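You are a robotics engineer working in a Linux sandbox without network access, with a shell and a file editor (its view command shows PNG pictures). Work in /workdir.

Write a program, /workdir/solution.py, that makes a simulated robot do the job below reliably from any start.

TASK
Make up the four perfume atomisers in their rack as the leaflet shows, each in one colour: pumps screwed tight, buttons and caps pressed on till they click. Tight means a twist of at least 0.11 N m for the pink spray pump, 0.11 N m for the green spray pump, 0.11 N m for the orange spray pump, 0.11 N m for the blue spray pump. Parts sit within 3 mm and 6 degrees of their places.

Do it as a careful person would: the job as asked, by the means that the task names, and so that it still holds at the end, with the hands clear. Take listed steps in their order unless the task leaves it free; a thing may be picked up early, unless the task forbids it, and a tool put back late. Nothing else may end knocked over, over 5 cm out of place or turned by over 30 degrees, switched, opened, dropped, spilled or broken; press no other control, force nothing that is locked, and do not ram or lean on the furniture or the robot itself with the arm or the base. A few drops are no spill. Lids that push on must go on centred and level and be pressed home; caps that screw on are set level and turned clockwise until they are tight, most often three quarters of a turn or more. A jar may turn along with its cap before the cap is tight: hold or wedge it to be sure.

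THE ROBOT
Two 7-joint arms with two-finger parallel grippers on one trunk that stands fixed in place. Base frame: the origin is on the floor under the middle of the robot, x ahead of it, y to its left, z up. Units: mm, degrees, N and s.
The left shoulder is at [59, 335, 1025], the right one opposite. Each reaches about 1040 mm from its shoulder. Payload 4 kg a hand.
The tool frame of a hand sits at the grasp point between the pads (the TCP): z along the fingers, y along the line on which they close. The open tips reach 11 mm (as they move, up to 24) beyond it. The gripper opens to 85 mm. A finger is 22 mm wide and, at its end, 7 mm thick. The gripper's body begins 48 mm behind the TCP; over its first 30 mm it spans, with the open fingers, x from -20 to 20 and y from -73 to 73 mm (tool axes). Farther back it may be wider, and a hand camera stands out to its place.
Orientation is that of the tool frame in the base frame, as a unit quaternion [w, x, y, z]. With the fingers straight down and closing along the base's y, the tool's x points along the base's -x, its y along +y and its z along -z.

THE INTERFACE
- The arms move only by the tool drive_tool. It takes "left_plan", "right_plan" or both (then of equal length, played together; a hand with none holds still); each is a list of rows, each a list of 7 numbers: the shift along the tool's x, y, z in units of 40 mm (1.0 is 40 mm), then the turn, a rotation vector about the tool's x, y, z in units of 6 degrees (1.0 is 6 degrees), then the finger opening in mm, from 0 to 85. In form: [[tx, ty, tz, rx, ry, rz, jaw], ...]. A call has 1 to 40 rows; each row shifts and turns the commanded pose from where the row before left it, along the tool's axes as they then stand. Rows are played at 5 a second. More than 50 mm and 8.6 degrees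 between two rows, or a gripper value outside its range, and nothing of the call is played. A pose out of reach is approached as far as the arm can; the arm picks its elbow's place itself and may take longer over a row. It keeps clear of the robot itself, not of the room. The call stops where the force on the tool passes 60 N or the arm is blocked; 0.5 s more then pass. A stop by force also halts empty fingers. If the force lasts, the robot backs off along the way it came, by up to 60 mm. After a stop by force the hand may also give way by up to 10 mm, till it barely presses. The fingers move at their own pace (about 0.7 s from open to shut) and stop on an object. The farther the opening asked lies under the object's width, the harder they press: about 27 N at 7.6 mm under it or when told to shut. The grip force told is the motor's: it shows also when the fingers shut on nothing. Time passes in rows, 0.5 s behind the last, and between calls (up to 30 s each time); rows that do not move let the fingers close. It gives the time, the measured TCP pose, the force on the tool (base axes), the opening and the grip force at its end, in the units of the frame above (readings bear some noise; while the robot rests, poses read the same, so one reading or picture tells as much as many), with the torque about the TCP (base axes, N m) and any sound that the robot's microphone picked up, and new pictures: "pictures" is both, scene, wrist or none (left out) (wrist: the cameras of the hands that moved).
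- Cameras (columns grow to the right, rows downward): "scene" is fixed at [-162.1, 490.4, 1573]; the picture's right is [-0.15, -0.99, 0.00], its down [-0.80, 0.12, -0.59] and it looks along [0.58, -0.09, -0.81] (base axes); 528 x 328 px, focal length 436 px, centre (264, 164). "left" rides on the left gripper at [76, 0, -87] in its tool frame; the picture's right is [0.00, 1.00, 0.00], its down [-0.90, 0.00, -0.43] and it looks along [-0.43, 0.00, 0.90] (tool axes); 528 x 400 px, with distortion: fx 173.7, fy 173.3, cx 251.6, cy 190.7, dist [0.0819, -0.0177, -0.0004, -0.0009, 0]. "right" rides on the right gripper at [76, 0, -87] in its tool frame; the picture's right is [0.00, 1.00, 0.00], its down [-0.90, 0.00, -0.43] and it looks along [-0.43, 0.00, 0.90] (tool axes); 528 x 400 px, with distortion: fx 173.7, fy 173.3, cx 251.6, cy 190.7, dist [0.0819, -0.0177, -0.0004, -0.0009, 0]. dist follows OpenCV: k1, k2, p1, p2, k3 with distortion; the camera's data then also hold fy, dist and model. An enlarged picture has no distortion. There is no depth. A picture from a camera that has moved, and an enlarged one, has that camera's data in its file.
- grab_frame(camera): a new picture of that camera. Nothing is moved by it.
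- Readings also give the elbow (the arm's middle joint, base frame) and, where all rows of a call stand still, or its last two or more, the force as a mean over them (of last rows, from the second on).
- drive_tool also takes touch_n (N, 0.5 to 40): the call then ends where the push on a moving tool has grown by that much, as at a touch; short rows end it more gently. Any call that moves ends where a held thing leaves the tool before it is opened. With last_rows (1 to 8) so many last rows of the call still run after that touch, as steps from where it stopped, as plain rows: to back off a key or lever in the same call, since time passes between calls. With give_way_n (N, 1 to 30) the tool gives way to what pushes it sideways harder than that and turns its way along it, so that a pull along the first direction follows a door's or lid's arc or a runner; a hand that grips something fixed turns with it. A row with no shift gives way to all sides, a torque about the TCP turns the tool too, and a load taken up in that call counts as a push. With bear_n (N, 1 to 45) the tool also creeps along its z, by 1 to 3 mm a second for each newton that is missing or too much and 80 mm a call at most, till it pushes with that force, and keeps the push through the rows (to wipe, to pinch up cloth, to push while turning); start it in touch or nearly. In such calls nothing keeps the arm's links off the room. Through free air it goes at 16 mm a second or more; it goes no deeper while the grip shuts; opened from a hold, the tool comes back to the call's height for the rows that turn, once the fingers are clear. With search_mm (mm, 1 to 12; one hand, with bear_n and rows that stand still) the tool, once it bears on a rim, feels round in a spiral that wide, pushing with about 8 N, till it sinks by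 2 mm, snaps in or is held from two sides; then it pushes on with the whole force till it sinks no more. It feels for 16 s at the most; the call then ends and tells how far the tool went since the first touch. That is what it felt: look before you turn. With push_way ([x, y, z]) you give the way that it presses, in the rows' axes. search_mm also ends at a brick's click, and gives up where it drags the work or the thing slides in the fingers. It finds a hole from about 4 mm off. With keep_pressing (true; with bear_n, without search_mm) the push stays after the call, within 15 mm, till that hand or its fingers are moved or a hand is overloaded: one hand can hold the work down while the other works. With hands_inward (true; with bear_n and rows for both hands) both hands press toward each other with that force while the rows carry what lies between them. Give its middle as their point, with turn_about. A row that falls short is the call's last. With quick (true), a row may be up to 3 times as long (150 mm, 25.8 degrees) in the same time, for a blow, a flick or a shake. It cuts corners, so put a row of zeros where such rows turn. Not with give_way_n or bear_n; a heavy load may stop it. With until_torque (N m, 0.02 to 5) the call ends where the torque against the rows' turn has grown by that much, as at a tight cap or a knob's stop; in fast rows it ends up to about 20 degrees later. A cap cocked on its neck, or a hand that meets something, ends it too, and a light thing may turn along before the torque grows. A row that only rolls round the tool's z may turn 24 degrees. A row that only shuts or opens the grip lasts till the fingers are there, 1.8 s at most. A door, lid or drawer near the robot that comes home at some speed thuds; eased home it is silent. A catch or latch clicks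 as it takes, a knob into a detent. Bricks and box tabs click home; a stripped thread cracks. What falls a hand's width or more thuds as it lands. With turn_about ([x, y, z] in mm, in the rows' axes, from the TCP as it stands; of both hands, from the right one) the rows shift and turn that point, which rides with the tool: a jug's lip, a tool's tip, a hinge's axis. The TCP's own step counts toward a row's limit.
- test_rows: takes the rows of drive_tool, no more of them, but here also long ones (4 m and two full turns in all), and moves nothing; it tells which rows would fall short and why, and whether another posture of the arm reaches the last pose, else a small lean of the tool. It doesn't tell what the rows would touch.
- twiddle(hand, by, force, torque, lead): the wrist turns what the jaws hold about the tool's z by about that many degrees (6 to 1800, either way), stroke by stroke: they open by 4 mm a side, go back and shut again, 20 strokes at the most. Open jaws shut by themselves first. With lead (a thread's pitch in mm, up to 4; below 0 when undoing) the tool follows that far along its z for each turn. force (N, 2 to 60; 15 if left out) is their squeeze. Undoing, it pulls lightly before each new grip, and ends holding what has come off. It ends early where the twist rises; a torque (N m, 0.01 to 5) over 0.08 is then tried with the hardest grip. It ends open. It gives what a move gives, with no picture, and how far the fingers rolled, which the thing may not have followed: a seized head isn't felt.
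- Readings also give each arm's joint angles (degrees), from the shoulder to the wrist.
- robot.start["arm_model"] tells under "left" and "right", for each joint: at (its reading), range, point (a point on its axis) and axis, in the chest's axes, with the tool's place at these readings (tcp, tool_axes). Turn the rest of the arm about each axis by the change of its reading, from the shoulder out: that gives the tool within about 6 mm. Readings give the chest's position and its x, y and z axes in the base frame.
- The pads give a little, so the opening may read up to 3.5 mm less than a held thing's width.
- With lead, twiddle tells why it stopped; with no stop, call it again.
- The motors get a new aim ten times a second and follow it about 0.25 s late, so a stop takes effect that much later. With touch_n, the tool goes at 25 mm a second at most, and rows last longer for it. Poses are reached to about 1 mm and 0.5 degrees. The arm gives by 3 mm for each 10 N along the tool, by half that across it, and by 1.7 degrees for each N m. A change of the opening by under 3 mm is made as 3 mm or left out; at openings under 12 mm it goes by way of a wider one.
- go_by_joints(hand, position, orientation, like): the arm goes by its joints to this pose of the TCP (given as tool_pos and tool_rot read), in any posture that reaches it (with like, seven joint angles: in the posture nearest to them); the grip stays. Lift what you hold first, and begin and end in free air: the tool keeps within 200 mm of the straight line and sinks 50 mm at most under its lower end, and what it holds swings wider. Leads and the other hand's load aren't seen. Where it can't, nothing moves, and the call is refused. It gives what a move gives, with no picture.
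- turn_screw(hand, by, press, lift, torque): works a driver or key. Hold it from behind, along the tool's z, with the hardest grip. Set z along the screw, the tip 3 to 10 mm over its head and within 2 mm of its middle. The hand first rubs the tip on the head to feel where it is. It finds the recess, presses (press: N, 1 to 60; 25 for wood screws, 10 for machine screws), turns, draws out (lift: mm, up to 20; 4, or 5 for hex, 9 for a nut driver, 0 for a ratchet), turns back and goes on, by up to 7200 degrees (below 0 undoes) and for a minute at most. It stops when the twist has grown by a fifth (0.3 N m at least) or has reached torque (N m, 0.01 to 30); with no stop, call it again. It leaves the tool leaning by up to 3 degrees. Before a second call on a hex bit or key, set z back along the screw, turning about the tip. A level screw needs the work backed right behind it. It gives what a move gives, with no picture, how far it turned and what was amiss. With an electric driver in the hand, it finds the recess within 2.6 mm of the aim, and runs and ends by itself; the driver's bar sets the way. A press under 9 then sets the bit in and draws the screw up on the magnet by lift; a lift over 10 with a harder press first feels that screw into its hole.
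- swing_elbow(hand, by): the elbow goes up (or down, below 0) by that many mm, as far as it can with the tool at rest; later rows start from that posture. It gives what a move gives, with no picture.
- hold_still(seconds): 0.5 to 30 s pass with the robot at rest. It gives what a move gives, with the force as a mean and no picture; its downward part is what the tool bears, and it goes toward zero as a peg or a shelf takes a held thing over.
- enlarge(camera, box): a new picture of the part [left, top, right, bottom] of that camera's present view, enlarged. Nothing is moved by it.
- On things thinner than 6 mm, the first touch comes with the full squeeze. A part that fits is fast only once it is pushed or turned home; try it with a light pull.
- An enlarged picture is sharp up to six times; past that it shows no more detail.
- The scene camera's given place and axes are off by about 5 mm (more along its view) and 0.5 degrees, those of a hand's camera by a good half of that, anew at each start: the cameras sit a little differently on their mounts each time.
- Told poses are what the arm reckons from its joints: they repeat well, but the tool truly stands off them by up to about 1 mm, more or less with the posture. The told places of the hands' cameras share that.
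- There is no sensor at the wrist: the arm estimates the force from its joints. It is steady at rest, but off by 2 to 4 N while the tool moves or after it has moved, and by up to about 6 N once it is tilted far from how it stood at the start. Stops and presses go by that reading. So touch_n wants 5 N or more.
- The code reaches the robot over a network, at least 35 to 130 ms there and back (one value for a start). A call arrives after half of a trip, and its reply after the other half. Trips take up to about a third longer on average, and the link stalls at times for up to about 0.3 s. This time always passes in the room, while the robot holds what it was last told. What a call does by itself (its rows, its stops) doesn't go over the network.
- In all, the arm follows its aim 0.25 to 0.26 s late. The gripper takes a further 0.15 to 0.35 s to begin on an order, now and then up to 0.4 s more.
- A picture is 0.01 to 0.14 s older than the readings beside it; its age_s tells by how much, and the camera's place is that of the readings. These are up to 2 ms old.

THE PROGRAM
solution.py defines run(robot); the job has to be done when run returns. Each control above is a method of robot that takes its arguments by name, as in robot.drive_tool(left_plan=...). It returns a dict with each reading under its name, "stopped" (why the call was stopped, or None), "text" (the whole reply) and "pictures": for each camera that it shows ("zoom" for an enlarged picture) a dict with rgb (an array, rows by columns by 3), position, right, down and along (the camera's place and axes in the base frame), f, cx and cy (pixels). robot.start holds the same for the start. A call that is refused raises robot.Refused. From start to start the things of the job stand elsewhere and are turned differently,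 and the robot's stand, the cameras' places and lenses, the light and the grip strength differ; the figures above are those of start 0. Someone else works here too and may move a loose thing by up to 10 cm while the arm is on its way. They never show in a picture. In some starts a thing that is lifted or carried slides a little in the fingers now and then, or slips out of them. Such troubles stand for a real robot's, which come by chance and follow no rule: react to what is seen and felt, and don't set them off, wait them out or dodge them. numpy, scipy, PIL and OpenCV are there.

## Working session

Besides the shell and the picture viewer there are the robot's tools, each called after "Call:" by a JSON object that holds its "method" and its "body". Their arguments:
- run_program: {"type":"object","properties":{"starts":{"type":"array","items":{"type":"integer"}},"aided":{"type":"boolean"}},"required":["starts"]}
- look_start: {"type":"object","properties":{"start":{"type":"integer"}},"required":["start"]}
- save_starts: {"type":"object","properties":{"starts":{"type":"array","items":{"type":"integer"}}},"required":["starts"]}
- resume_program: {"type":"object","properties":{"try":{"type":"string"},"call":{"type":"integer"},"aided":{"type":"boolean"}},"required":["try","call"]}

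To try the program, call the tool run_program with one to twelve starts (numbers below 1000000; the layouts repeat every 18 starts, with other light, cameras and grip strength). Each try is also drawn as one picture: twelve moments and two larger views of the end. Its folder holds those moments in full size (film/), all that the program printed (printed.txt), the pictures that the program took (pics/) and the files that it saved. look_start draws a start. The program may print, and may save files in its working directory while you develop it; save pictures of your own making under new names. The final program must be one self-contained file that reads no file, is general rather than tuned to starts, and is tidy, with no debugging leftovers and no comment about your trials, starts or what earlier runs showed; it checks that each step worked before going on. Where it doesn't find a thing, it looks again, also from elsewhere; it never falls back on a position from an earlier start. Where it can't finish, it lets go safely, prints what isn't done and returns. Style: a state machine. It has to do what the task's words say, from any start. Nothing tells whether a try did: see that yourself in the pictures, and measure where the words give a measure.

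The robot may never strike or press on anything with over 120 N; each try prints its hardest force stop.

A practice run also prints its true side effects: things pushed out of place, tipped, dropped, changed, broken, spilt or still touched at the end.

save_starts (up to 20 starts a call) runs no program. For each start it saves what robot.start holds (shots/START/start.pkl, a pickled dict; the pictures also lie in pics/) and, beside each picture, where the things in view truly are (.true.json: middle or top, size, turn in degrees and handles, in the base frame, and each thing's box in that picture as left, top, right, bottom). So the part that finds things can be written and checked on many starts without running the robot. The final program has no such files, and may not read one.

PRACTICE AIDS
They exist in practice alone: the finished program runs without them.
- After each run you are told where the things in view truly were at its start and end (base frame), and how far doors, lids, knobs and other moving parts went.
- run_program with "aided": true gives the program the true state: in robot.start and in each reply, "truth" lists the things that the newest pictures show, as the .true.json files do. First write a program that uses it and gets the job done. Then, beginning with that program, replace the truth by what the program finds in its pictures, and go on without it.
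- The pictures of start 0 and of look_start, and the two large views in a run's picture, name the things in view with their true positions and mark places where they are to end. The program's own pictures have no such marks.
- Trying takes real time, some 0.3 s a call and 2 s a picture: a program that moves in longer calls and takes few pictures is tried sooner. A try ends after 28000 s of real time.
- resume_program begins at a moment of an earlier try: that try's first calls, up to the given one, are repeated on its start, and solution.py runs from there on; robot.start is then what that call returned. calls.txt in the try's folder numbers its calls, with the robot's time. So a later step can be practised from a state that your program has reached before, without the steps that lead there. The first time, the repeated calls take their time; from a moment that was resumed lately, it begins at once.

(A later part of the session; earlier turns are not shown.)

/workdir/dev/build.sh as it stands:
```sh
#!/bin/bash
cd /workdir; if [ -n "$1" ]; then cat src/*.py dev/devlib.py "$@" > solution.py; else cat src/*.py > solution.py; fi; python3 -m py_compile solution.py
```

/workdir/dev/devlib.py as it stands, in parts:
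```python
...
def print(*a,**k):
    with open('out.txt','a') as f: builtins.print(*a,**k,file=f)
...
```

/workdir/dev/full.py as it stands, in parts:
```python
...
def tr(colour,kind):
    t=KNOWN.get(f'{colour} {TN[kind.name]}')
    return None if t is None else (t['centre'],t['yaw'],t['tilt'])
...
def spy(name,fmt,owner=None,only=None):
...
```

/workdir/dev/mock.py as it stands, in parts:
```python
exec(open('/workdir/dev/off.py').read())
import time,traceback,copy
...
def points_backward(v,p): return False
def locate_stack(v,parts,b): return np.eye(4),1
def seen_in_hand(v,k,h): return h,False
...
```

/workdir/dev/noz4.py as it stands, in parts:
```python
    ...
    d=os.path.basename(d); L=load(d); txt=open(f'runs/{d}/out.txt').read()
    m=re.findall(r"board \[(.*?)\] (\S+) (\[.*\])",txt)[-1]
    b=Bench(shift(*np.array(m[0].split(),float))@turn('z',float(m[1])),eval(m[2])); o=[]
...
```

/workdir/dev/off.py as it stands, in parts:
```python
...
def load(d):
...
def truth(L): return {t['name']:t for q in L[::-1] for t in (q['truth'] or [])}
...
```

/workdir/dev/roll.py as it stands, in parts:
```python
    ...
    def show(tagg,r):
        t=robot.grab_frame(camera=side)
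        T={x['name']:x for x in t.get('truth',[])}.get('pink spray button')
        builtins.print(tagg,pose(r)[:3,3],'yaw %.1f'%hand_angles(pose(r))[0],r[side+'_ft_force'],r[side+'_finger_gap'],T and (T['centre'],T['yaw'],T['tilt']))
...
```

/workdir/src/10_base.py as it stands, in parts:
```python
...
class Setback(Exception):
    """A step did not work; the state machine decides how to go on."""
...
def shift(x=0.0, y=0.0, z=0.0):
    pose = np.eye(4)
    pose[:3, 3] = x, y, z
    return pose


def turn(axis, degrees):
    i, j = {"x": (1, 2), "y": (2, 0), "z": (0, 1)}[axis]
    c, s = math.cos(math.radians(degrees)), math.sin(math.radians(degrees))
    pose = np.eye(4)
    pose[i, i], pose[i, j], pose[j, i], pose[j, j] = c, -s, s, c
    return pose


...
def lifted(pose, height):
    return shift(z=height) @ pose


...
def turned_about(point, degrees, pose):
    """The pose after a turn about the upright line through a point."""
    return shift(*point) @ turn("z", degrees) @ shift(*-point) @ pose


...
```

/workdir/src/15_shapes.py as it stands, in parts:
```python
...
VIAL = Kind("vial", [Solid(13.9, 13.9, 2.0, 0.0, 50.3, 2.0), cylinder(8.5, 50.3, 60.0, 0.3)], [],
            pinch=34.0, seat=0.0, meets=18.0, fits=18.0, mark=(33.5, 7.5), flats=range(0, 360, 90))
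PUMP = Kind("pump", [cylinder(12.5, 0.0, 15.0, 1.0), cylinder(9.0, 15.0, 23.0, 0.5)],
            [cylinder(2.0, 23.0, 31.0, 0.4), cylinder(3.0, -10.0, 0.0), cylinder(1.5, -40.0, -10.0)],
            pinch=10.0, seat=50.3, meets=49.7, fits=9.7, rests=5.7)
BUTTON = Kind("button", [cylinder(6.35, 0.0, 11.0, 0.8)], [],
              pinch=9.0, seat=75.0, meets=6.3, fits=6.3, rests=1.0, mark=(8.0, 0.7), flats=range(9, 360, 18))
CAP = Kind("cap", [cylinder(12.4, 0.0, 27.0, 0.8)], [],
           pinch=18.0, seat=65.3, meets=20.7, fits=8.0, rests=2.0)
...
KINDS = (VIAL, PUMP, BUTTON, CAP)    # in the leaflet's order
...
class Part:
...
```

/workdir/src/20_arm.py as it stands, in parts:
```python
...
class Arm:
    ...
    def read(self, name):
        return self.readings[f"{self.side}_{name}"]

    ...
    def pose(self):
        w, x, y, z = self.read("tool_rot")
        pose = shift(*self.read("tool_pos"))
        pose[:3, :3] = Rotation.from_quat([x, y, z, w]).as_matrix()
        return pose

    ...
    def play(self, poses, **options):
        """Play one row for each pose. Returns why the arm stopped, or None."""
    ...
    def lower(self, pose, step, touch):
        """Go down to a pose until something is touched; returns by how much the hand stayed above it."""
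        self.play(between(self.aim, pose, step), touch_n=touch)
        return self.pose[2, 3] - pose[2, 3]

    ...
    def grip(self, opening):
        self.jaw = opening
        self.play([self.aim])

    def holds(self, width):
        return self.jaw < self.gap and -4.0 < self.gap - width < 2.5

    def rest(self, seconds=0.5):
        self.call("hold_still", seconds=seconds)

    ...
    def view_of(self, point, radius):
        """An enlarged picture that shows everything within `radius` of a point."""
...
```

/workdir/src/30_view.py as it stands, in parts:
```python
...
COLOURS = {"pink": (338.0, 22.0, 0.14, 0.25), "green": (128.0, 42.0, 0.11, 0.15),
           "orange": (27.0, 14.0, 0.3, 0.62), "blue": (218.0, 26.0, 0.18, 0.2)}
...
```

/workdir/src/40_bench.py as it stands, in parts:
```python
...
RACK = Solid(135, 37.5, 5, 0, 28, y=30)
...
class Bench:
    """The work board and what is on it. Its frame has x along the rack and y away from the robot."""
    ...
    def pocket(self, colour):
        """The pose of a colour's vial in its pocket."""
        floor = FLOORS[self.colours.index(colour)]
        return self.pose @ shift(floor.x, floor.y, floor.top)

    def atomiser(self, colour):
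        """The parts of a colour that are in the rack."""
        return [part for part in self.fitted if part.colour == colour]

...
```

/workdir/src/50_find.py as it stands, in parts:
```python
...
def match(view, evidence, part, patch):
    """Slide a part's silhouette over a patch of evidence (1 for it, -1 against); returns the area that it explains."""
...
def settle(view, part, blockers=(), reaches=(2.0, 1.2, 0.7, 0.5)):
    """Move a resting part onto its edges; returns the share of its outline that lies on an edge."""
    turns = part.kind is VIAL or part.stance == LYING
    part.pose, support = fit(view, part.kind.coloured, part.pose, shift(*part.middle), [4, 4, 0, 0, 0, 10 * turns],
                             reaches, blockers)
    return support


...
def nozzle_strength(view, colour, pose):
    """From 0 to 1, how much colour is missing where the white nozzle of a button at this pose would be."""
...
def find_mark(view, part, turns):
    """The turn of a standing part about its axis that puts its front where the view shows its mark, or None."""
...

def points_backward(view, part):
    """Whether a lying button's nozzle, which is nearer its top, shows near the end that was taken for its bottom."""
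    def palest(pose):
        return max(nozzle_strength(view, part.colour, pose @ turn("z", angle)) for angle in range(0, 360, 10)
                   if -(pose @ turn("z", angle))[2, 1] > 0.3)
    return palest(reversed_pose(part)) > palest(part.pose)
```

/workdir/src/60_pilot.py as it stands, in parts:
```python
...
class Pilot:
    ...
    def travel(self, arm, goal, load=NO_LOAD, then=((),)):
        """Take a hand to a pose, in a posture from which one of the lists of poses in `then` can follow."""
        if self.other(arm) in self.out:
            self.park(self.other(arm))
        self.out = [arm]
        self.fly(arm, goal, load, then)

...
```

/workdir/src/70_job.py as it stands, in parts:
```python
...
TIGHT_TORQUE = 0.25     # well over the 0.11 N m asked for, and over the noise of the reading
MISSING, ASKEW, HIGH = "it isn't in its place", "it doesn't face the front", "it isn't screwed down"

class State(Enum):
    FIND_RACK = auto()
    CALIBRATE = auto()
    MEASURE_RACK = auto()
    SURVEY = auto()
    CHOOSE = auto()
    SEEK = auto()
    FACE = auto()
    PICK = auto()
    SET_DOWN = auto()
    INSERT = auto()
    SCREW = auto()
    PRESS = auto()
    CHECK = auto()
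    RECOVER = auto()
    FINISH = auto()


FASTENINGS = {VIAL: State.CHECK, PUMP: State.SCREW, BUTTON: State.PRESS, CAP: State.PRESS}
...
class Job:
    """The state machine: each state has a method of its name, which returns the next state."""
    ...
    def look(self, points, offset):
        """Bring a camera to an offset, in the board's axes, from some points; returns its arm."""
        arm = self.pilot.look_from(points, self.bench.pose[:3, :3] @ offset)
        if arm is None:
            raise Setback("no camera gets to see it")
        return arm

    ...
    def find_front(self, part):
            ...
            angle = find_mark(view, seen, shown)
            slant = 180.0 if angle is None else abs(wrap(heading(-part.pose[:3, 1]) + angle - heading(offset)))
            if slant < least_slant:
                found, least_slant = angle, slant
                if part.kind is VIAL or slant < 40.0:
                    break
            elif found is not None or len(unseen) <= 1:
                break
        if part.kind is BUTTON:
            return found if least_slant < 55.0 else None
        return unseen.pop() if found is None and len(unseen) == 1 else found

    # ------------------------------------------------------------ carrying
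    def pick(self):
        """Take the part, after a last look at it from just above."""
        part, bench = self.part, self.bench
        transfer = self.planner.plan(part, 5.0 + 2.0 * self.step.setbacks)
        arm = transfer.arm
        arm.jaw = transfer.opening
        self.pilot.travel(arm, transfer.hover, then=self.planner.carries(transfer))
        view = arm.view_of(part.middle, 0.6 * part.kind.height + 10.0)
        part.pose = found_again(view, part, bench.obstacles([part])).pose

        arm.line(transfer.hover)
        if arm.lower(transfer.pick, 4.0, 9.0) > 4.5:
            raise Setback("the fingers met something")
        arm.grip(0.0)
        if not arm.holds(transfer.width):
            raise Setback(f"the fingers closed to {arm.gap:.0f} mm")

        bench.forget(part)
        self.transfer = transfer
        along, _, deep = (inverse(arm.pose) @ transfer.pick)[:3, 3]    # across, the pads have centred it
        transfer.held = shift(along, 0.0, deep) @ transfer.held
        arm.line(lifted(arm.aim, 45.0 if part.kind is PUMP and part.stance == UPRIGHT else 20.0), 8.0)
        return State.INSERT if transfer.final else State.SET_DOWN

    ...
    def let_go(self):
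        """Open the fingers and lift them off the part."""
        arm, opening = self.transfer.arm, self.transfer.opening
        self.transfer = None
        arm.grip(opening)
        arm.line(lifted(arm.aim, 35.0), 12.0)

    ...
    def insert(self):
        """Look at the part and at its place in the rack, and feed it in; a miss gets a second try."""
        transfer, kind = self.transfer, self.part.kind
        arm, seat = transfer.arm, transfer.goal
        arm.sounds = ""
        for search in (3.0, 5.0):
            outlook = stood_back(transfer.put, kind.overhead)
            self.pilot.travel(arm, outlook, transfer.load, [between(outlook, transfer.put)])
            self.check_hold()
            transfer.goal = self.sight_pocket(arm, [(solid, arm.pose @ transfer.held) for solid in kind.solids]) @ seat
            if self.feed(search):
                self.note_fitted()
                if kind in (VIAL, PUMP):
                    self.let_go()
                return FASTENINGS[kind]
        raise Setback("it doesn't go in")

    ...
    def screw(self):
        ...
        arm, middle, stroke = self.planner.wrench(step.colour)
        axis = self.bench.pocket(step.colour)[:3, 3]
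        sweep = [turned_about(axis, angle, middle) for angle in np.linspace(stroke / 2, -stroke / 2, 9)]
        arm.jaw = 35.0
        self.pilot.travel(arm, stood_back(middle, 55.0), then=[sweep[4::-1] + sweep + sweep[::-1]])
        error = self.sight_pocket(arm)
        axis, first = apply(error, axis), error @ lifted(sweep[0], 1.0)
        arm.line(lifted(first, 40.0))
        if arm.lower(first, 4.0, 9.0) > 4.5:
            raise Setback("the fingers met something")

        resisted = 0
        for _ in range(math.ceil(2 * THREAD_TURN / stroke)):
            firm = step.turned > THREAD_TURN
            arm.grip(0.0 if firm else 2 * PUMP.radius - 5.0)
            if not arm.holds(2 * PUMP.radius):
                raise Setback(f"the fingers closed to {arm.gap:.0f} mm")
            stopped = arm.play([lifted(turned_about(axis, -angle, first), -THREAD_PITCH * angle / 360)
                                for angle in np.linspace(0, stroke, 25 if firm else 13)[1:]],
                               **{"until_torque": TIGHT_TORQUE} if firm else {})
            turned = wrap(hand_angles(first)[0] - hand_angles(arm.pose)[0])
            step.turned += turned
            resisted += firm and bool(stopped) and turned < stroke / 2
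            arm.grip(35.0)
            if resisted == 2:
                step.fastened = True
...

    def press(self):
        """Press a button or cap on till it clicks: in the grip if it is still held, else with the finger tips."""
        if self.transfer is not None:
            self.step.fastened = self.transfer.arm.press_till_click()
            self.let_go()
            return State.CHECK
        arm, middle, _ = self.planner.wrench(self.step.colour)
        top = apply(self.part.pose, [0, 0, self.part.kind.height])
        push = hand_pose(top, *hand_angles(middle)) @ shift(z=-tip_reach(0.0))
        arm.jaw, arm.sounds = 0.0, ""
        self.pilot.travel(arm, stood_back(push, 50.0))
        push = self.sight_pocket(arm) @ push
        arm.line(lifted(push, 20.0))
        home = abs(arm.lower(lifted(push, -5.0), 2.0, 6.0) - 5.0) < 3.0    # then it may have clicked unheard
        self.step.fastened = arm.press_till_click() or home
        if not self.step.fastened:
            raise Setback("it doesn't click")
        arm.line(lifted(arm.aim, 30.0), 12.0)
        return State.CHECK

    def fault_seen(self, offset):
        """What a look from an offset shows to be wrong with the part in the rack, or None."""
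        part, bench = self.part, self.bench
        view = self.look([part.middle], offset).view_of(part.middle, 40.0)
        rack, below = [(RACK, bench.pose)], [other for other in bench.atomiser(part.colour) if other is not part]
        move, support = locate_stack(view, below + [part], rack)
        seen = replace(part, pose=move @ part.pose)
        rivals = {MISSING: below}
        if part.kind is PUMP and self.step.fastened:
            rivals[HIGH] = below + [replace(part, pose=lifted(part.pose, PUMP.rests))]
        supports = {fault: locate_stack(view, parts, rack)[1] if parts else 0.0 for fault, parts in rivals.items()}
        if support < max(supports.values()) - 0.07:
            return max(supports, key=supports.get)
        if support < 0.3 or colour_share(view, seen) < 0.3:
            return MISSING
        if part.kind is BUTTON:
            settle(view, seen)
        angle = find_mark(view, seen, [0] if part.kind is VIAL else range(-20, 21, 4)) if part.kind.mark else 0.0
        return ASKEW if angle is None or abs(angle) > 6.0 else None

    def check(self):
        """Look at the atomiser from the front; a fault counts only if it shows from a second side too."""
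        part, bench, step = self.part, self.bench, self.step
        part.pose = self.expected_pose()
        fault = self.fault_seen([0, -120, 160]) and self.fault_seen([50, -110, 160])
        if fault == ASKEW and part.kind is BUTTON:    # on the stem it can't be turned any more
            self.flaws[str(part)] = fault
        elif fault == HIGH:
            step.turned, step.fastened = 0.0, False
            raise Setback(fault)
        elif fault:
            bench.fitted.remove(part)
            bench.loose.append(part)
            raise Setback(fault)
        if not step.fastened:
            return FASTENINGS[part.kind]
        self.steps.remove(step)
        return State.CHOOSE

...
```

```bash
cd /workdir; diff -r src /tmp/src028 && python3 - <<'E'
p='src/70_job.py'; s=open(p).read()
def rep(a,b):
    global s
    assert s.count(a)==1,a
    s=s.replace(a,b)
rep('''    SCREW = auto()
''','''    SCREW = auto()
    ALIGN = auto()
''')
rep('''MISSING, ASKEW, HIGH =''','''FRONT, FRONT_RIGHT = (0, -120, 160), (50, -110, 160)    # from where an atomiser is looked at, in the board's axes
MISSING, ASKEW, HIGH =''')
rep('''        if arm.lower(transfer.pick, 4.0, 9.0) > 4.5:
            raise Setback("the fingers met something")
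        arm.grip(0.0)
        if not arm.holds(transfer.width):
            raise Setback(f"the fingers closed to {arm.gap:.0f} mm")
''','''        arm.reach_round(transfer.pick)
        arm.take(transfer.width)
''')
rep('''                return FASTENINGS[kind]
''','''                return State.ALIGN if kind is BUTTON and not arm.clicked else FASTENINGS[kind]
''')
rep('''        if arm.lower(first, 4.0, 9.0) > 4.5:
            raise Setback("the fingers met something")
''','''        arm.reach_round(first)
''')
rep('''            arm.grip(0.0 if firm else 2 * PUMP.radius - 5.0)
            if not arm.holds(2 * PUMP.radius):
                raise Setback(f"the fingers closed to {arm.gap:.0f} mm")
''','''            arm.take(2 * PUMP.radius, 0.0 if firm else 2 * PUMP.radius - 5.0)
''')
rep('''    def press(self):
''','''    def align(self):
        """A button may turn between the pads: see how it faces while it is loose on its stem, and turn it right."""
        transfer, arm = self.transfer, self.transfer.arm
        grasp, axis = arm.pose, (arm.pose @ transfer.held)[:3, 3]
        self.let_go()
        view, seen, _ = self.view_fitted(FRONT)
        angle = turn_from_front(view, seen) or 0.0

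        first = turned_about(axis, angle, grasp)
        arm.jaw = transfer.opening
        self.pilot.travel(arm, lifted(first, 25.0), then=[[first, grasp]])
        arm.reach_round(first)
        arm.play([shift(*(first - arm.pose)[:2, 3]) @ arm.aim])
        arm.take(transfer.width)
        self.transfer = transfer
        arm.play([turned_about(axis, -angle * share, arm.aim) for share in (0.25, 0.5, 0.75, 1.0)])
        return State.PRESS

    def press(self):
''')
rep('''    def fault_seen(self, offset):
        """What a look from an offset shows to be wrong with the part in the rack, or None."""
        part, bench = self.part, self.bench
        view = self.look([part.middle], offset).view_of(part.middle, 40.0)
        rack, below = [(RACK, bench.pose)], [other for other in bench.atomiser(part.colour) if other is not part]
        move, support = locate_stack(view, below + [part], rack)
        seen = replace(part, pose=move @ part.pose)
''','''    def view_fitted(self, offset):
        """A view of the part in the rack from an offset, the part as it shows there, and how well it shows."""
        part, bench = self.part, self.bench
        view = self.look([part.middle], offset).view_of(part.middle, 40.0)
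        move, support = locate_stack(view, bench.atomiser(part.colour), [(RACK, bench.pose)])
        return view, replace(part, pose=move @ part.pose), support

    def fault_seen(self, offset):
        """What a look from an offset shows to be wrong with the part in the rack, or None."""
        part, bench = self.part, self.bench
        view, seen, support = self.view_fitted(offset)
        rack, below = [(RACK, bench.pose)], [other for other in bench.atomiser(part.colour) if other is not part]
''')
rep('''        if part.kind is BUTTON:
            settle(view, seen)
        angle = find_mark(view, seen, [0] if part.kind is VIAL else range(-20, 21, 4)) if part.kind.mark else 0.0
''','''        angle = turn_from_front(view, seen) if part.kind.mark else 0.0
''')
rep('''self.fault_seen([0, -120, 160]) and self.fault_seen([50, -110, 160])''','''self.fault_seen(FRONT) and self.fault_seen(FRONT_RIGHT)''')
rep('''# on the stem it can't be turned any more''','''# once it has clicked it can't be turned any more''')
open(p,'w').write(s)

p='src/50_find.py'; s=open(p).read()
rep('''def points_backward(view, part):''','''def turn_from_front(view, part):
    """How far a vial or button in the rack is turned from where it should face; None if its mark doesn't show."""
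    if part.kind is VIAL:
        return find_mark(view, part, [0])
    settle(view, part)
    return find_mark(view, part, range(-20, 21, 4))


def points_backward(view, part):''')
open(p,'w').write(s)

p='src/20_arm.py'; s=open(p).read()
rep('''    def rest(self, seconds=0.5):''','''    def reach_round(self, pose):
        """Lower the open fingers round a part."""
        if self.lower(pose, 4.0, 9.0) > 4.5:
            raise Setback("the fingers met something")

    def take(self, width, opening=0.0):
        """Close the fingers, and check that they hold something this wide."""
        self.grip(opening)
        if not self.holds(width):
            raise Setback(f"the fingers closed to {self.gap:.0f} mm")

    def rest(self, seconds=0.5):''')
open(p,'w').write(s)
E
grep -n -A4 "def atomiser" src/40_bench.py; sed -n '/^def locate_stack/,/^def /p' src/*.py; awk 'length>120' src/*.py; sed -i "s/^def locate_stack(v,parts,b)/def settle(*a): return 1\ndef locate_stack(v,parts,b)/" dev/mock.py; time bash dev/mockall.sh | grep -v " BT " | cut -c1-210
```

```text
35:    def atomiser(self, colour):
36-        """The parts of a colour that are in the rack."""
37-        return [part for part in self.fitted if part.colour == colour]
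38-
39-    def ground(self, point):
def locate_stack(view, parts, blockers):
    """The same for parts that stand on one another."""
    base = parts[0].pose
    solids = [solid.raised(part.pose[2, 3] - base[2, 3]) for part in parts for solid in part.kind.shown]
    return locate(view, solids, base, blockers)


def seen_in_hand(view, kind, held):
      1 0 t 1220 cpu 22 margin 10.9 ('seek pink button', 'left', ) clear 2.7 ('screw blue pump', 'left') {'pic': 135, 'survey': 1, 'swing': 3, 'set_down': 2}
      1 1 t 1256 cpu 16 margin 20.5 ('face blue button', 'right', ) clear 2.2 ('screw pink pump', 'right') {'pic': 137, 'swing': 1, 'survey': 1, 'set_down': 1}
      1 2 t 1264 cpu 14 margin 17.3 ('face pink button', 'right', ) clear 2.7 ('insert orange vial', 'left') {'pic': 140, 'swing': 1, 'survey': 1, 'set_down': 1}
      1 3 t 1292 cpu 23 margin 9.5 ('face pink button', 'left', ) clear 2.7 ('screw green pump', 'left') {'pic': 148, 'survey': 1, 'set_down': 4, 'swing': 2}
      1 4 t 1242 cpu 16 margin 10.1 ('pick blue button', 'left', ) clear 2.3 ('screw orange pump', 'right') {'pic': 134, 'survey': 1, 'set_down': 1}
      1 5 t 1246 cpu 17 margin 11.6 ('insert orange vial', 'left', ) clear 2.2 ('screw green pump', 'right') {'pic': 143, 'survey': 1, 'set_down': 2}
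      1 6 t 1160 cpu 20 margin 10.1 ('seek pink vial', 'right', ) clear 2.7 ('screw blue pump', 'right') {'pic': 125, 'survey': 1, 'swing': 1}
      1 7 t 1187 cpu 14 margin 16.9 ('face blue button', 'left', ) clear 2.3 ('screw blue pump', 'right') {'pic': 126, 'survey': 1}
      1 8 t 1345 cpu 22 margin 9.5 ('insert orange cap', 'right', ) clear 2.0 ('insert blue vial', 'left') {'pic': 152, 'survey': 1, 'set_down': 5, 'swing': 2}
      1 9 t 1214 cpu 18 margin 11.1 ('face green button', 'left', ) clear 2.7 ('screw pink pump', 'left') {'pic': 137, 'survey': 1, 'set_down': 2, 'swing': 2}
      1 10 t 1151 cpu 25 margin 11.8 ('seek pink vial', 'right', ) clear 2.7 ('screw green pump', 'right') {'pic': 128, 'survey': 1}
      1 11 t 1357 cpu 23 margin 11.8 ('pick pink button', 'right', ) clear 2.0 ('pick green button', 'right') {'pic': 146, 'survey': 1, 'set_down': 3, 'swing': 2}
      1 12 t 1230 cpu 19 margin 19.2 ('face pink vial', 'right', ) clear 2.3 ('screw pink pump', 'right') {'pic': 140, 'survey': 1, 'set_down': 2, 'swing': 1}
      1 13 t 1270 cpu 18 margin 15.5 ('face blue button', 'left', ) clear 2.2 ('screw blue pump', 'right') {'pic': 139, 'survey': 1, 'set_down': 1}
      1 14 t 1240 cpu 17 margin 15.5 ('face green button', 'left', ) clear 2.2 ('screw pink pump', 'right') {'pic': 137, 'survey': 1, 'set_down': 1}
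      1 15 t 1271 cpu 15 margin 17.9 ('face green button', 'left', ) clear 2.3 ('screw green pump', 'right') {'pic': 145, 'survey': 1, 'set_down': 3, 'swing': 1}
      1 16 t 1260 cpu 21 margin 15.6 ('pick orange button', 'right', ) clear 2.2 ('screw pink pump', 'right') {'pic': 139, 'survey': 1, 'set_down': 1}
      1 17 t 1241 cpu 24 margin 9.0 ('set_down blue vial', 'right', ) clear 2.7 ('screw pink pump', 'right') {'pic': 135, 'survey': 1, 'set_down': 2, 'swing': 1, 'swingH': 1}
real	3m1.545s
user	5m44.058s
sys	0m0.446s
```

```bash
cd /workdir; cat > dev/skew.py <<'E'

_ins=Job.insert
_rng=np.random.default_rng(5)
def _skew(self):
    if self.part.kind is BUTTON:
        e=float(_rng.choice([-8,-5,0,4,7])); print('    [skew]',e)
        self.transfer.goal=self.transfer.goal@turn('z',e)
    return _ins(self)
Job.insert=_skew
spy('turn_from_front',lambda r,v,p:f"{r} TRUE {tr(p.colour,p.kind)}")
DEV['until']=lambda j: j.step.kind is CAP
E
bash dev/build.sh dev/full.py dev/skew.py
```

```text
(no output)
```

Call:
{"method": "run_program", "body": {"starts": [45,123,114,121,122,112], "aided": true}}

```text
start 45: the program ran to its end; ended at 1107 s after 627 calls; force stops 0; side effects: none; picture: runs/031_start45/film.png
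truly, at the start (base frame, mm): pink perfume vial middle [408.0, 429.0, 788.0], turned -27.0 degrees; green perfume vial middle [359.0, 539.0, 788.0], turned -155.0 degrees; orange perfume vial middle [353.0, 719.0, 788.0], turned 26.0 degrees; blue perfume vial middle [297.0, 632.0, 788.0], turned -152.0 degrees; pink spray pump middle [699.0, 299.0, 798.0], turned -45.0 degrees; pink spray button middle [395.0, 570.0, 763.0], turned -132.0 degrees; pink atomiser cap middle [752.0, 366.0, 771.0], turned -2.0 degrees; green spray pump middle [777.0, 221.0, 798.0], turned -45.0 degrees; green spray button middle [414.0, 478.0, 763.0], turned -145.0 degrees; green atomiser cap middle [821.0, 252.0, 771.0], turned -163.0 degrees; orange spray pump middle [661.0, 338.0, 798.0], turned -45.0 degrees; orange spray button middle [327.0, 782.0, 746.0], turned 48.0 degrees; orange atomiser cap middle [767.0, 298.0, 771.0], turned -155.0 degrees; blue spray pump middle [738.0, 260.0, 798.0], turned -45.0 degrees; blue spray button middle [397.0, 651.0, 763.0], turned -51.0 degrees; blue atomiser cap middle [485.0, 331.0, 771.0], turned 103.0 degrees
truly, at the end (base frame, mm): pink perfume vial middle [481.0, 545.0, 798.0], turned -46.0 degrees; green perfume vial middle [525.0, 500.0, 798.0], turned -46.0 degrees; orange perfume vial middle [571.0, 454.0, 798.0], turned -46.0 degrees; blue perfume vial middle [615.0, 408.0, 798.0], turned -46.0 degrees; pink spray pump middle [481.0, 545.0, 814.0], turned -20.0 degrees; pink spray button middle [481.0, 545.0, 849.0], turned -42.0 degrees; pink atomiser cap middle [481.0, 545.0, 847.0], turned 27.0 degrees; green spray pump middle [525.0, 500.0, 814.0], turned -11.0 degrees; green spray button middle [525.0, 500.0, 849.0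], turned -44.0 degrees; green atomiser cap middle [821.0, 252.0, 771.0], turned -163.0 degrees; orange spray pump middle [571.0, 454.0, 814.0], turned -32.0 degrees; orange spray button middle [571.0, 454.0, 849.0], turned -53.0 degrees; orange atomiser cap middle [767.0, 298.0, 771.0], turned -155.0 degrees; blue spray pump middle [615.0, 408.0, 814.0], turned -37.0 degrees; blue spray button middle [615.0, 408.0, 849.0], turned -36.0 degrees; blue atomiser cap middle [485.0, 331.0, 771.0], turned 103.0 degrees

start 123: the program ran to its end; ended at 1196 s after 652 calls; force stops 0; side effects: none; picture: runs/031_start123/film.png
truly, at the start (base frame, mm): pink perfume vial middle [614.0, -1.0, 788.0], turned -109.0 degrees; green perfume vial middle [588.0, 291.0, 788.0], turned -139.0 degrees; orange perfume vial middle [643.0, -84.0, 788.0], turned -97.0 degrees; blue perfume vial middle [755.0, 245.0, 788.0], turned 121.0 degrees; pink spray pump middle [706.0, -233.0, 798.0], turned -90.0 degrees; pink spray button middle [668.0, 240.0, 763.0], turned -90.0 degrees; pink atomiser cap middle [784.0, -328.0, 771.0], turned 112.0 degrees; green spray pump middle [706.0, -343.0, 798.0], turned -90.0 degrees; green spray button middle [569.0, 223.0, 763.0], turned 80.0 degrees; green atomiser cap middle [569.0, -80.0, 771.0], turned 160.0 degrees; orange spray pump middle [706.0, -178.0, 798.0], turned -90.0 degrees; orange spray button middle [606.0, 353.0, 763.0], turned -24.0 degrees; orange atomiser cap middle [610.0, -413.0, 753.0], turned 139.0 degrees; blue spray pump middle [706.0, -288.0, 798.0], turned -90.0 degrees; blue spray button middle [607.0, 227.0, 763.0], turned 17.0 degrees; blue atomiser cap middle [630.0, -245.0,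 771.0], turned 122.0 degrees
truly, at the end (base frame, mm): pink perfume vial middle [724.0, 96.0, 798.0], turned -91.0 degrees; green perfume vial middle [724.0, 32.0, 798.0], turned -91.0 degrees; orange perfume vial middle [724.0, -32.0, 798.0], turned -91.0 degrees; blue perfume vial middle [724.0, -95.0, 798.0], turned -90.0 degrees; pink spray pump middle [724.0, 96.0, 814.0], turned -58.0 degrees; pink spray button middle [724.0, 96.0, 849.0], turned -88.0 degrees; pink atomiser cap middle [724.0, 96.0, 847.0], turned 145.0 degrees; green spray pump middle [724.0, 32.0, 814.0], turned -74.0 degrees; green spray button middle [724.0, 32.0, 849.0], turned -88.0 degrees; green atomiser cap middle [623.0, -151.0, 771.0], turned 147.0 degrees; orange spray pump middle [724.0, -32.0, 814.0], turned -82.0 degrees; orange spray button middle [724.0, -32.0, 849.0], turned -89.0 degrees; orange atomiser cap middle [610.0, -413.0, 753.0], turned 139.0 degrees; blue spray pump middle [724.0, -95.0, 814.0], turned -71.0 degrees; blue spray button middle [724.0, -95.0, 849.0], turned -90.0 degrees; blue atomiser cap middle [630.0, -245.0, 771.0], turned 122.0 degrees

start 114: the program ran to its end; ended at 1102 s after 618 calls; force stops 0; side effects: none; picture: runs/031_start114/film.png
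truly, at the start (base frame, mm): pink perfume vial middle [511.0, -273.0, 788.0], turned -67.0 degrees; green perfume vial middle [637.0, -324.0, 788.0], turned -179.0 degrees; orange perfume vial middle [574.0, -565.0, 788.0], turned -53.0 degrees; blue perfume vial middle [653.0, -158.0, 788.0], turned 98.0 degrees; pink spray pump middle [370.0, -628.0, 798.0], turned -135.0 degrees; pink spray button middle [374.0, -416.0, 763.0], turned -100.0 degrees; pink atomiser cap middle [418.0, -473.0, 771.0], turned -32.0 degrees; green spray pump middle [292.0, -706.0, 798.0], turned -135.0 degrees; green spray button middle [786.0, -286.0, 763.0], turned 2.0 degrees; green atomiser cap middle [190.0, -618.0, 771.0], turned 65.0 degrees; orange spray pump middle [409.0, -590.0, 798.0], turned -135.0 degrees; orange atomiser cap middle [318.0, -752.0, 771.0], turned 28.0 degrees; blue spray pump middle [331.0, -667.0, 798.0], turned -135.0 degrees; blue spray button middle [607.0, -270.0, 763.0], turned 98.0 degrees; blue atomiser cap middle [475.0, -645.0, 771.0], turned -169.0 degrees; atomiser rack middle [542.0, -471.0, 772.0], turned -135.0 degrees
truly, at the end (base frame, mm): pink perfume vial middle [616.0, -410.0, 798.0], turned -136.0 degrees; green perfume vial middle [570.0, -454.0, 798.0], turned -135.0 degrees; orange perfume vial middle [525.0, -500.0, 798.0], turned -137.0 degrees; blue perfume vial middle [480.0, -545.0, 798.0], turned -135.0 degrees; pink spray pump middle [616.0, -410.0, 814.0], turned -99.0 degrees; pink spray button middle [616.0, -410.0, 849.0], turned -132.0 degrees; pink atomiser cap middle [616.0, -410.0, 847.0], turned -26.0 degrees; green spray pump middle [570.0, -454.0, 814.0], turned -104.0 degrees; green spray button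 middle [570.0, -454.0, 849.0], turned -127.0 degrees; orange spray pump middle [525.0, -500.0, 814.0], turned -127.0 degrees; orange spray button middle [525.0, -500.0, 849.0], turned -135.0 degrees; orange atomiser cap middle [318.0, -752.0, 771.0], turned 28.0 degrees; blue spray pump middle [480.0, -545.0, 814.0], turned -117.0 degrees; blue spray button middle [480.0, -545.0, 849.0], turned -134.0 degrees; blue atomiser cap middle [475.0, -646.0, 771.0], turned -169.0 degrees; atomiser rack middle [542.0, -471.0, 772.0], turned -135.0 degrees

start 121: the program ran to its end; ended at 1310 s after 670 calls; force stops 0; side effects: none; picture: runs/031_start121/film.png
truly, at the start (base frame, mm): pink perfume vial middle [660.0, 345.0, 788.0], turned 86.0 degrees; green perfume vial middle [591.0, 395.0, 788.0], turned 130.0 degrees; orange perfume vial middle [645.0, 95.0, 788.0], turned 140.0 degrees; blue perfume vial middle [581.0, 141.0, 788.0], turned 98.0 degrees; pink spray pump middle [706.0, -133.0, 798.0], turned -90.0 degrees; pink spray button middle [654.0, -12.0, 763.0], turned 55.0 degrees; pink atomiser cap middle [754.0, -279.0, 753.0], turned 142.0 degrees; green spray pump middle [706.0, -243.0, 798.0], turned -90.0 degrees; green spray button middle [791.0, 346.0, 763.0], turned 10.0 degrees; green atomiser cap middle [588.0, 203.0, 771.0], turned -153.0 degrees; orange spray pump middle [706.0, -78.0, 798.0], turned -90.0 degrees; orange spray button middle [756.0, 378.0, 763.0], turned 13.0 degrees; orange atomiser cap middle [568.0, 2.0, 771.0], turned -133.0 degrees; blue spray pump middle [706.0, -188.0, 798.0], turned -90.0 degrees; blue spray button middle [631.0, 477.0, 745.0], turned 16.0 degrees; blue atomiser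 cap middle [570.0, -234.0, 771.0], turned 135.0 degrees
truly, at the end (base frame, mm): pink perfume vial middle [726.0, 195.0, 798.0], turned -91.0 degrees; green perfume vial middle [725.0, 131.0, 798.0], turned -91.0 degrees; orange perfume vial middle [724.0, 67.0, 798.0], turned -91.0 degrees; blue perfume vial middle [724.0, 3.0, 798.0], turned -91.0 degrees; pink spray pump middle [726.0, 195.0, 814.0], turned -52.0 degrees; pink spray button middle [726.0, 195.0, 849.0], turned -89.0 degrees; pink atomiser cap middle [726.0, 195.0, 847.0], turned 86.0 degrees; green spray pump middle [725.0, 131.0, 814.0], turned -71.0 degrees; green spray button middle [725.0, 131.0, 849.0], turned -90.0 degrees; green atomiser cap middle [588.0, 203.0, 771.0], turned -154.0 degrees; orange spray pump middle [724.0, 67.0, 814.0], turned -74.0 degrees; orange spray button middle [724.0, 67.0, 849.0], turned -90.0 degrees; orange atomiser cap middle [568.0, 2.0, 771.0], turned -133.0 degrees; blue spray pump middle [724.0, 3.0, 814.0], turned -79.0 degrees; blue spray button middle [724.0, 3.0, 849.0], turned -89.0 degrees; blue atomiser cap middle [570.0, -234.0, 771.0], turned 135.0 degrees

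start 122: the program ran to its end; ended at 1310 s after 723 calls; force stops 0; side effects: none; picture: runs/031_start122/film.png
truly, at the start (base frame, mm): pink perfume vial middle [789.0, 109.0, 788.0], turned 22.0 degrees; green perfume vial middle [743.0, 254.0, 788.0], turned 9.0 degrees; orange perfume vial middle [724.0, 133.0, 788.0], turned -140.0 degrees; blue perfume vial middle [737.0, 201.0, 788.0], turned -149.0 degrees; pink spray pump middle [706.0, -333.0, 798.0], turned -90.0 degrees; pink spray button middle [651.0, -123.0, 763.0], turned -16.0 degrees; pink atomiser cap middle [622.0, -60.0, 771.0], turned -178.0 degrees; green spray pump middle [706.0, -443.0, 798.0], turned -90.0 degrees; green spray button middle [660.0, 278.0, 745.0], turned 71.0 degrees; green atomiser cap middle [634.0, -371.0, 771.0], turned 116.0 degrees; orange spray pump middle [706.0, -278.0, 798.0], turned -90.0 degrees; orange spray button middle [583.0, 5.0, 763.0], turned -29.0 degrees; orange atomiser cap middle [796.0, -342.0, 771.0], turned -72.0 degrees; blue spray pump middle [706.0, -388.0, 798.0], turned -90.0 degrees; blue spray button middle [580.0, 79.0, 763.0], turned 130.0 degrees; blue atomiser cap middle [573.0, -264.0, 771.0], turned 14.0 degrees
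truly, at the end (base frame, mm): pink perfume vial middle [724.0, -3.0, 798.0], turned -90.0 degrees; green perfume vial middle [724.0, -67.0, 798.0], turned -90.0 degrees; orange perfume vial middle [724.0, -131.0, 798.0], turned -90.0 degrees; blue perfume vial middle [724.0, -195.0, 798.0], turned -91.0 degrees; pink spray pump middle [724.0, -3.0, 814.0], turned -69.0 degrees; pink spray button middle [724.0, -3.0, 849.0], turned -90.0 degrees; pink atomiser cap middle [724.0, -3.0, 847.0], turned -177.0 degrees; green spray pump middle [724.0, -67.0, 814.0], turned -75.0 degrees; green spray button middle [724.0, -67.0, 849.0], turned -87.0 degrees; green atomiser cap middle [634.0, -371.0, 771.0], turned 116.0 degrees; orange spray pump middle [724.0, -131.0, 814.0], turned -73.0 degrees; orange spray button middle [724.0, -131.0, 849.0], turned -90.0 degrees; orange atomiser cap middle [796.0, -342.0, 771.0], turned -72.0 degrees; blue spray pump middle [724.0, -195.0, 814.0], turned -79.0 degrees; blue spray button middle [724.0, -195.0, 849.0], turned -90.0 degrees; blue atomiser cap middle [573.0, -264.0, 771.0], turned 14.0 degrees
green vial, INSERT: it has slid in the fingers
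green pump, INSERT: it doesn't go in
pink cap, INSERT: the right arm was stopped: stopped in row 4 (right hand): the held thing left the tool; the commanded pose is now the measured one

start 112: the program ran to its end; ended at 1203 s after 661 calls; force stops 0; side effects: none; picture: runs/031_start112/film.png
truly, at the start (base frame, mm): pink perfume vial middle [783.0, 23.0, 788.0], turned 16.0 degrees; green perfume vial middle [621.0, 379.0, 788.0], turned 114.0 degrees; orange perfume vial middle [796.0, 296.0, 788.0], turned 158.0 degrees; blue perfume vial middle [582.0, 280.0, 788.0], turned -4.0 degrees; pink spray pump middle [706.0, -183.0, 798.0], turned -90.0 degrees; pink spray button middle [550.0, 143.0, 763.0], turned 103.0 degrees; pink atomiser cap middle [595.0, 21.0, 771.0], turned 117.0 degrees; green spray pump middle [706.0, -293.0, 798.0], turned -90.0 degrees; green spray button middle [615.0, 64.0, 763.0], turned -2.0 degrees; green atomiser cap middle [781.0, -261.0, 771.0], turned -64.0 degrees; orange spray pump middle [706.0, -128.0, 798.0], turned -90.0 degrees; orange spray button middle [594.0, 428.0, 745.0], turned -118.0 degrees; orange atomiser cap middle [540.0, -237.0, 771.0], turned -177.0 degrees; blue spray pump middle [706.0, -238.0, 798.0], turned -90.0 degrees; blue spray button middle [643.0, -9.0, 763.0], turned -137.0 degrees; blue atomiser cap middle [552.0, -62.0, 771.0], turned 71.0 degrees
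truly, at the end (base frame, mm): pink perfume vial middle [725.0, 145.0, 798.0], turned -91.0 degrees; green perfume vial middle [725.0, 81.0, 798.0], turned -91.0 degrees; orange perfume vial middle [724.0, 17.0, 798.0], turned -92.0 degrees; blue perfume vial middle [723.0, -46.0, 798.0], turned -91.0 degrees; pink spray pump middle [725.0, 145.0, 814.0], turned -71.0 degrees; pink spray button middle [725.0, 145.0, 849.0], turned -89.0 degrees; pink atomiser cap middle [725.0, 145.0, 847.0], turned 131.0 degrees; green spray pump middle [725.0, 81.0, 814.0], turned -50.0 degrees; green spray button middle [725.0, 81.0, 849.0], turned -88.0 degrees; green atomiser cap middle [781.0, -261.0, 771.0], turned -64.0 degrees; orange spray pump middle [724.0, 17.0, 814.0], turned -78.0 degrees; orange spray button middle [724.0, 17.0, 849.0], turned -90.0 degrees; orange atomiser cap middle [540.0, -237.0, 771.0], turned -177.0 degrees; blue spray pump middle [723.0, -46.0, 814.0], turned -82.0 degrees; blue spray button middle [723.0, -46.0, 849.0], turned -89.0 degrees; blue atomiser cap middle [552.0, -62.0, 771.0], turned 71.0 degrees
```

```bash
cd /workdir; cat > dev/alignlog.py <<'E'
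import re,glob,sys
for d in sorted(glob.glob(f'runs/{sys.argv[1]}_*')):
    st=None; row=[]
    for l in open(d+'/out.txt'):
        m=re.match(r'== (\w+) (\w+) (\w+) t=',l)
        if m: st=m.groups()
        if not st or st[2]!='button': continue
        if '[skew]' in l: row=[d[9:],st[1],'skew',l.split()[-1]]
        if not row: continue
        if 'search_mm' in l: row.append('SEARCH')
        if 'snap' in l: row.append('snap:'+st[0])
        if '[feed<' in l: row.append('fed '+re.findall(r'\], (\S+), \S+\)',l)[-1])
        if '[turn_from_front' in l: row.append(f"{st[0]} seen {l.split()[1][:4]} true {re.search(r'TRUE .*\], (\S+), ',l)[1]}")
        if st[0]=='check' and l.startswith('   ->'): print(*row); row=[]
E
python3 dev/alignlog.py 031; grep -A14 "== align pink" runs/031_start114/out.txt | cut -c1-190; grep -A4 "== press pink b" runs/031_start114/out.txt | cut -c1-190
```

```text
start112 pink skew 4.0 fed -84.0 align seen 5.64 true -84.0 snap:press check seen 0.64 true -89.0
start112 green skew 7.0 fed -83.0 align seen 6.93 true -83.0 snap:press check seen 1.08 true -89.0
start112 orange skew -8.0 fed -99.0 align seen -6.2 true -96.0 snap:press check seen 0.36 true -90.0
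start112 blue skew 7.0 fed -84.0 align seen 5.87 true -84.0 snap:press check seen 0.45 true -89.0
start114 pink skew 4.0 fed -131.0 align seen 3.55 true -131.0 snap:press check seen 2.94 true -132.0
start114 green skew 7.0 SEARCH snap:insert fed -127.0 check seen 8.73 true -127.0 check seen 8.30 true -127.0
start114 orange skew -8.0 fed -143.0 align seen -7.3 true -142.0 snap:press check seen 0.05 true -135.0
start114 blue skew 7.0 fed -132.0 align seen 3.82 true -131.0 snap:press check seen 0.87 true -134.0
start121 pink skew 4.0 fed -86.0 align seen 5.04 true -85.0 snap:press check seen 1.30 true -89.0
start121 green skew 7.0 fed -83.0 align seen 11.4 true -79.0 snap:press check seen 0.34 true -90.0
start121 orange skew -8.0 fed -97.0 align seen -7.1 true -97.0 snap:press check seen -0.1 true -90.0
start121 blue skew 7.0 fed -85.0 align seen 5.55 true -85.0 snap:press check seen 0.80 true -89.0
start122 pink skew 4.0 fed -86.0 align seen 3.07 true -86.0 snap:press check seen -0.3 true -90.0
start122 green skew 7.0 fed -86.0 align seen 4.17 true -86.0 snap:press check seen 3.47 true -87.0
start122 orange skew -8.0 fed -98.0 align seen -9.0 true -99.0 snap:press check seen -0.2 true -90.0
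start122 blue skew 7.0 fed -83.0 align seen 5.25 true -85.0 snap:press check seen 0.17 true -90.0
start123 pink skew 4.0 fed -86.0 align seen 3.25 true -86.0 snap:press check seen 0.59 true -89.0
start123 green skew 7.0 fed -82.0 align seen 20.3 true -69.0 snap:press check seen 1.25 true -88.0
start123 orange skew -8.0 fed -98.0 align seen -7.0 true -96.0 snap:press check seen 1.25 true -89.0
start123 blue skew 7.0 fed -83.0 align seen 7.29 true -83.0 snap:press check seen -0.5 true -90.0
start45 pink skew 4.0 fed -42.0 align seen 3.50 true -41.0 snap:press check seen 1.44 true -43.0
start45 green skew 7.0 fed -36.0 align seen 9.10 true -36.0 snap:press check seen 1.01 true -44.0
start45 orange skew -8.0 SEARCH snap:insert fed -53.0 check seen -8.5 true -53.0 check seen -8.5 true -53.0
start45 blue skew 7.0 SEARCH snap:insert fed -36.0 check seen 8.64 true -36.0 check seen 8.46 true -36.0
== align pink button t=869.8 wall=1782
  #475 drive r n1 t=871.0 p [ 612.6 -411.9  871.9] e [0. 0. 0.] F [-1.8  1.3  3.3] T [-0.41 -0.1  -0.09] g 28.9 0.1 q [-17  38  -8  87  -1  47  33]  
  #476 drive r n3 t=872.1 p [ 612.2 -412.1  906.9] e [-0.41 -0.18 -0.02] F [ 0.   0.9 -0.1] T [-0.28  0.05 -0.18] g 28.9 0.0 q [-17  36  -8  85  -1  52  32]  
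  #477 drive r n9 t=875.6 p [ 489.3 -319.6  901.2] e [-0.27 -0.2  -0.63] F [0.9 1.6 1.3] T [-0.24  0.29 -0.46] g 85.1 0.1 q [ 17  16  15 123  -1  21 -10]  
  #478 pic76 align_pink_button
    [locate_stack<view_fitted] sup 0.66 n3 top844.1 d[-0.24 -0.28  0.  ] r[ 0.   -0.   -0.05] 
    [settle<turn_from_front] sup 0.80 pink button mid[ 615.15 -411.31  849.63] st0 yaw-135 top-88 sc0.88 d4.5 faced=True TRUE ([615.0, -410.0, 850.0], -131.0, 0) 
    [fit<fit_nozzle] sup 1.00 d[-0.03 -0.03  0.19] r[0.   0.   0.35] 
    [fit_nozzle<find_mark] 3.2 -> 3.552813498516013 
    [find_mark<turn_from_front] 3.552813498516013 of 11 str 0.8386998176574707 
    [turn_from_front<align] 3.552813498516013 TRUE ([615.0, -410.0, 850.0], -131.0, 0) 
  #479 drive r n9 t=879.1 p [ 611.6 -412.7  897.1] e [-1.01 -0.61  0.22] F [-0.5  2.2  0.6] T [-0.55  0.12 -0.42] g 29.3 0.0 q [-19  37 -12  85   2  51  34]  
  #480 drive r n7 t=881.0 p [ 612.5 -412.4  871.7] e [-0.18 -0.33 -0.23] F [-2.2  0.5  0.8] T [-0.24 -0.09 -0.26] g 29.3 0.1 q [-19  39 -12  87   2  47  34] {'touch_n': 9.0} 
  #481 drive r n1 t=881.8 p [ 612.3 -412.3  871.5] e [-0.56 -0.54 -0.48] F [-2.4  1.2  1.1] T [-0.32 -0.16 -0.28] g 29.3 0.1 q [-19  39 -12  87   2  47  34]  
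  #482 drive r n1 t=883.0 p [ 612.3 -412.3  871.6] e [-0.56 -0.54 -0.38] F [-2.5  1.5  1.2] T [-0.35 -0.15 -0.28] g 12.9 30.9 q [-19  39 -12  87   2  47  34]  
== press pink button t=884.4 wall=1800
  #484 drive r n8 t=886.6 p [ 613.2 -411.9  870.2] e [ 0.42 -0.32 -1.78] F [-3.2  0.  12.7] T [-0.07 -0.02 -0.07] g 12.9 30.6 q [-18  38 -11  88   2  46  31] {'bear_n': 14.0, 'push_way': [-0
  #485 drive r n1 t=888.2 p [ 613.5 -411.8  869.8] e [ 0.3  0.1 -0.4] F [-1.1  0.2  0.7] T [-0.28 -0.15 -0.13] g 28.9 0.1 q [-18  38 -11  88   2  46  31]  
  #486 drive r n3 t=889.4 p [ 612.1 -411.8  897.3] e [-1.14  0.13 -7.95] F [ 0.3  1.1 -0.3] T [-0.44 -0.01 -0.32] g 28.9 0.2 q [-18  36 -11  86   1  50  31]  
  #487 hold_ r n0 t=890.4 p [ 612.2 -411.7  896.8] e [-1.04  0.23 -8.45] F [ 0.4  1.2 -0.3] T [-0.45  0.03 -0.32] g 28.9 0.0 q [-18  36 -11  86   1  50  31] {'seconds': 0.5} 
```

```bash
cd /workdir; python3 - <<'E'
p='src/70_job.py'; s=open(p).read()
def rep(a,b):
    global s
    assert s.count(a)==1,a
    s=s.replace(a,b)
rep('''        view, seen, _ = self.view_fitted(FRONT)
        angle = turn_from_front(view, seen) or 0.0
''','''        angles = (turn_from_front(*self.view_fitted(offset)[:2]) for offset in (FRONT, FRONT_RIGHT, FRONT_LEFT))
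        angle = next((angle for angle in angles if angle is not None), 0.0)
''')
rep('''        arm.play([shift(*(first - arm.pose)[:2, 3]) @ arm.aim])
''','')
rep('''        arm.play([turned_about(axis, -angle * share, arm.aim) for share in (0.25, 0.5, 0.75, 1.0)])
''','''        arm.play([turned_about(axis, -back, arm.aim) for back in np.linspace(0, angle, 9)[1:]])
''')
rep('''FRONT, FRONT_RIGHT = (0, -120, 160), (50, -110, 160)    # from where an atomiser is looked at, in the board's axes
''','''FRONT, FRONT_RIGHT, FRONT_LEFT = (0, -120, 160), (50, -110, 160), (-50, -110, 160)    # views of an atomiser
''')
open(p,'w').write(s)
p='src/50_find.py'; s=open(p).read()
rep('range(-20, 21, 4))','range(-44, 45, 4))')
open(p,'w').write(s)
E
cat > dev/wide.py <<'E'
exec(open('/workdir/dev/off.py').read())
from multiprocessing import Pool
def one(d):
    L=load(d); T=truth(L); out=[]
    m=re.search(r'   board \[(.*?)\] (\S+) ',open(f'/workdir/runs/{d}/out.txt').read())
    B=shift(*map(float,m[1].split()))@turn('z',float(m[2])); b=Bench(B,list(COLOURS))
    for q in L:
        t=q['tag'].split('_')
        if t[0] in('check','align') and t[-1]=='button':
            c=t[1]; v=view(q); parts=[Part(c,k,b.pocket(c)@shift(z=k.seat+(k is BUTTON and t[0]=='align'))) for k in KINDS[:3]]
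            move,s=locate_stack(v,parts,[(RACK,B)]); seen=replace(parts[2],pose=move@parts[2].pose)
            a=turn_from_front(v,seen); n=find_mark(v,seen,range(-20,21,4))
            T=np.arange(-44,45,4); st=np.array([nozzle_strength(v,c,seen.pose@turn('z',x)) for x in T])
            out.append((d,c,a,n,st.max(),st[abs(T-(a or 0))>24].max()))
    return out
with Pool(2) as P: R=sum(P.map(one,[os.path.basename(d) for p in('018','020','021','031') for d in sorted(glob.glob(f'/workdir/runs/{p}_*'))]),[])
print(len(R),'differ',[r for r in R if r[2] is None or r[3] is None or abs(r[2]-r[3])>0.5])
A=np.array([r[4:] for r in R]); print('peak',np.sort(A[:,0])[:5],'rival',np.sort(A[:,1])[-5:])
E
python3 dev/wide.py
```

```text
multiprocessing.pool.RemoteTraceback: 
"""
Traceback (most recent call last):
  File "/workdir/dev/wide.py", line 4, in one
    L=load(d); T=truth(L); out=[]
  File "<string>", line 8, in load
FileNotFoundError: [Errno 2] No such file or directory: '/workdir/runs/020_start0/log.pkl'
"""

The above exception was the direct cause of the following exception:

Traceback (most recent call last):
  File "/workdir/dev/wide.py", line 16, in <module>
    with Pool(2) as P: R=sum(P.map(one,[os.path.basename(d) for p in('018','020','021','031') for d in sorted(glob.glob(f'/workdir/runs/{p}_*'))]),[])
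                             ~~~~~^^^^^^^^^^^^^^^^^^^^^^^^^^^^^^^^^^^^^^^^^^^^^^^^^^^^^^^^^^^^^^^^^^^^^^^^^^^^^^^^^^^^^^^^^^^^^^^^^^^^^^^^^^^^^^^^
FileNotFoundError: [Errno 2] No such file or directory: '/workdir/runs/020_start0/log.pkl'
```

```bash
cd /workdir; sed -i "s|os.path.basename(d) for p in('018','020','021','031') for d in sorted(glob.glob(f'/workdir/runs/{p}_\*'))|d.split('/')[-2] for p in('018','020','021','031') for d in sorted(glob.glob(f'/workdir/runs/{p}_*/log.pkl'))|" dev/wide.py; python3 dev/wide.py 2>&1 | tail -8 | cut -c1-900
```

```text
150 differ [('018_start18', 'green', None, None, np.float64(0.05697351694107056), np.float64(0.05697351694107056)), ('018_start18', 'green', None, None, np.float64(0.7061963081359863), np.float64(0.7061963081359863)), ('018_start29', 'green', None, None, np.float64(1.0), np.float64(0.1094064712524414)), ('018_start29', 'green', None, None, np.float64(1.0), np.float64(1.0)), ('018_start32', 'green', None, None, np.float64(0.6107245087623596), np.float64(0.6107245087623596)), ('018_start32', 'green', None, None, np.float64(0.06455320119857788), np.float64(0.037732481956481934)), ('018_start33', 'orange', None, None, np.float64(0.02204066514968872), np.float64(0.0)), ('018_start33', 'orange', None, None, np.float64(0.015154778957366943), np.float64(0.013653039932250977)), ('018_start34', 'pink', None, None, np.float64(0.006895542144775391), np.float64(0.006895542144775391)), ('018_start34',
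peak [0.01 0.02 0.02 0.06 0.06] rival [0.61 0.67 0.71 1.   1.  ]
```

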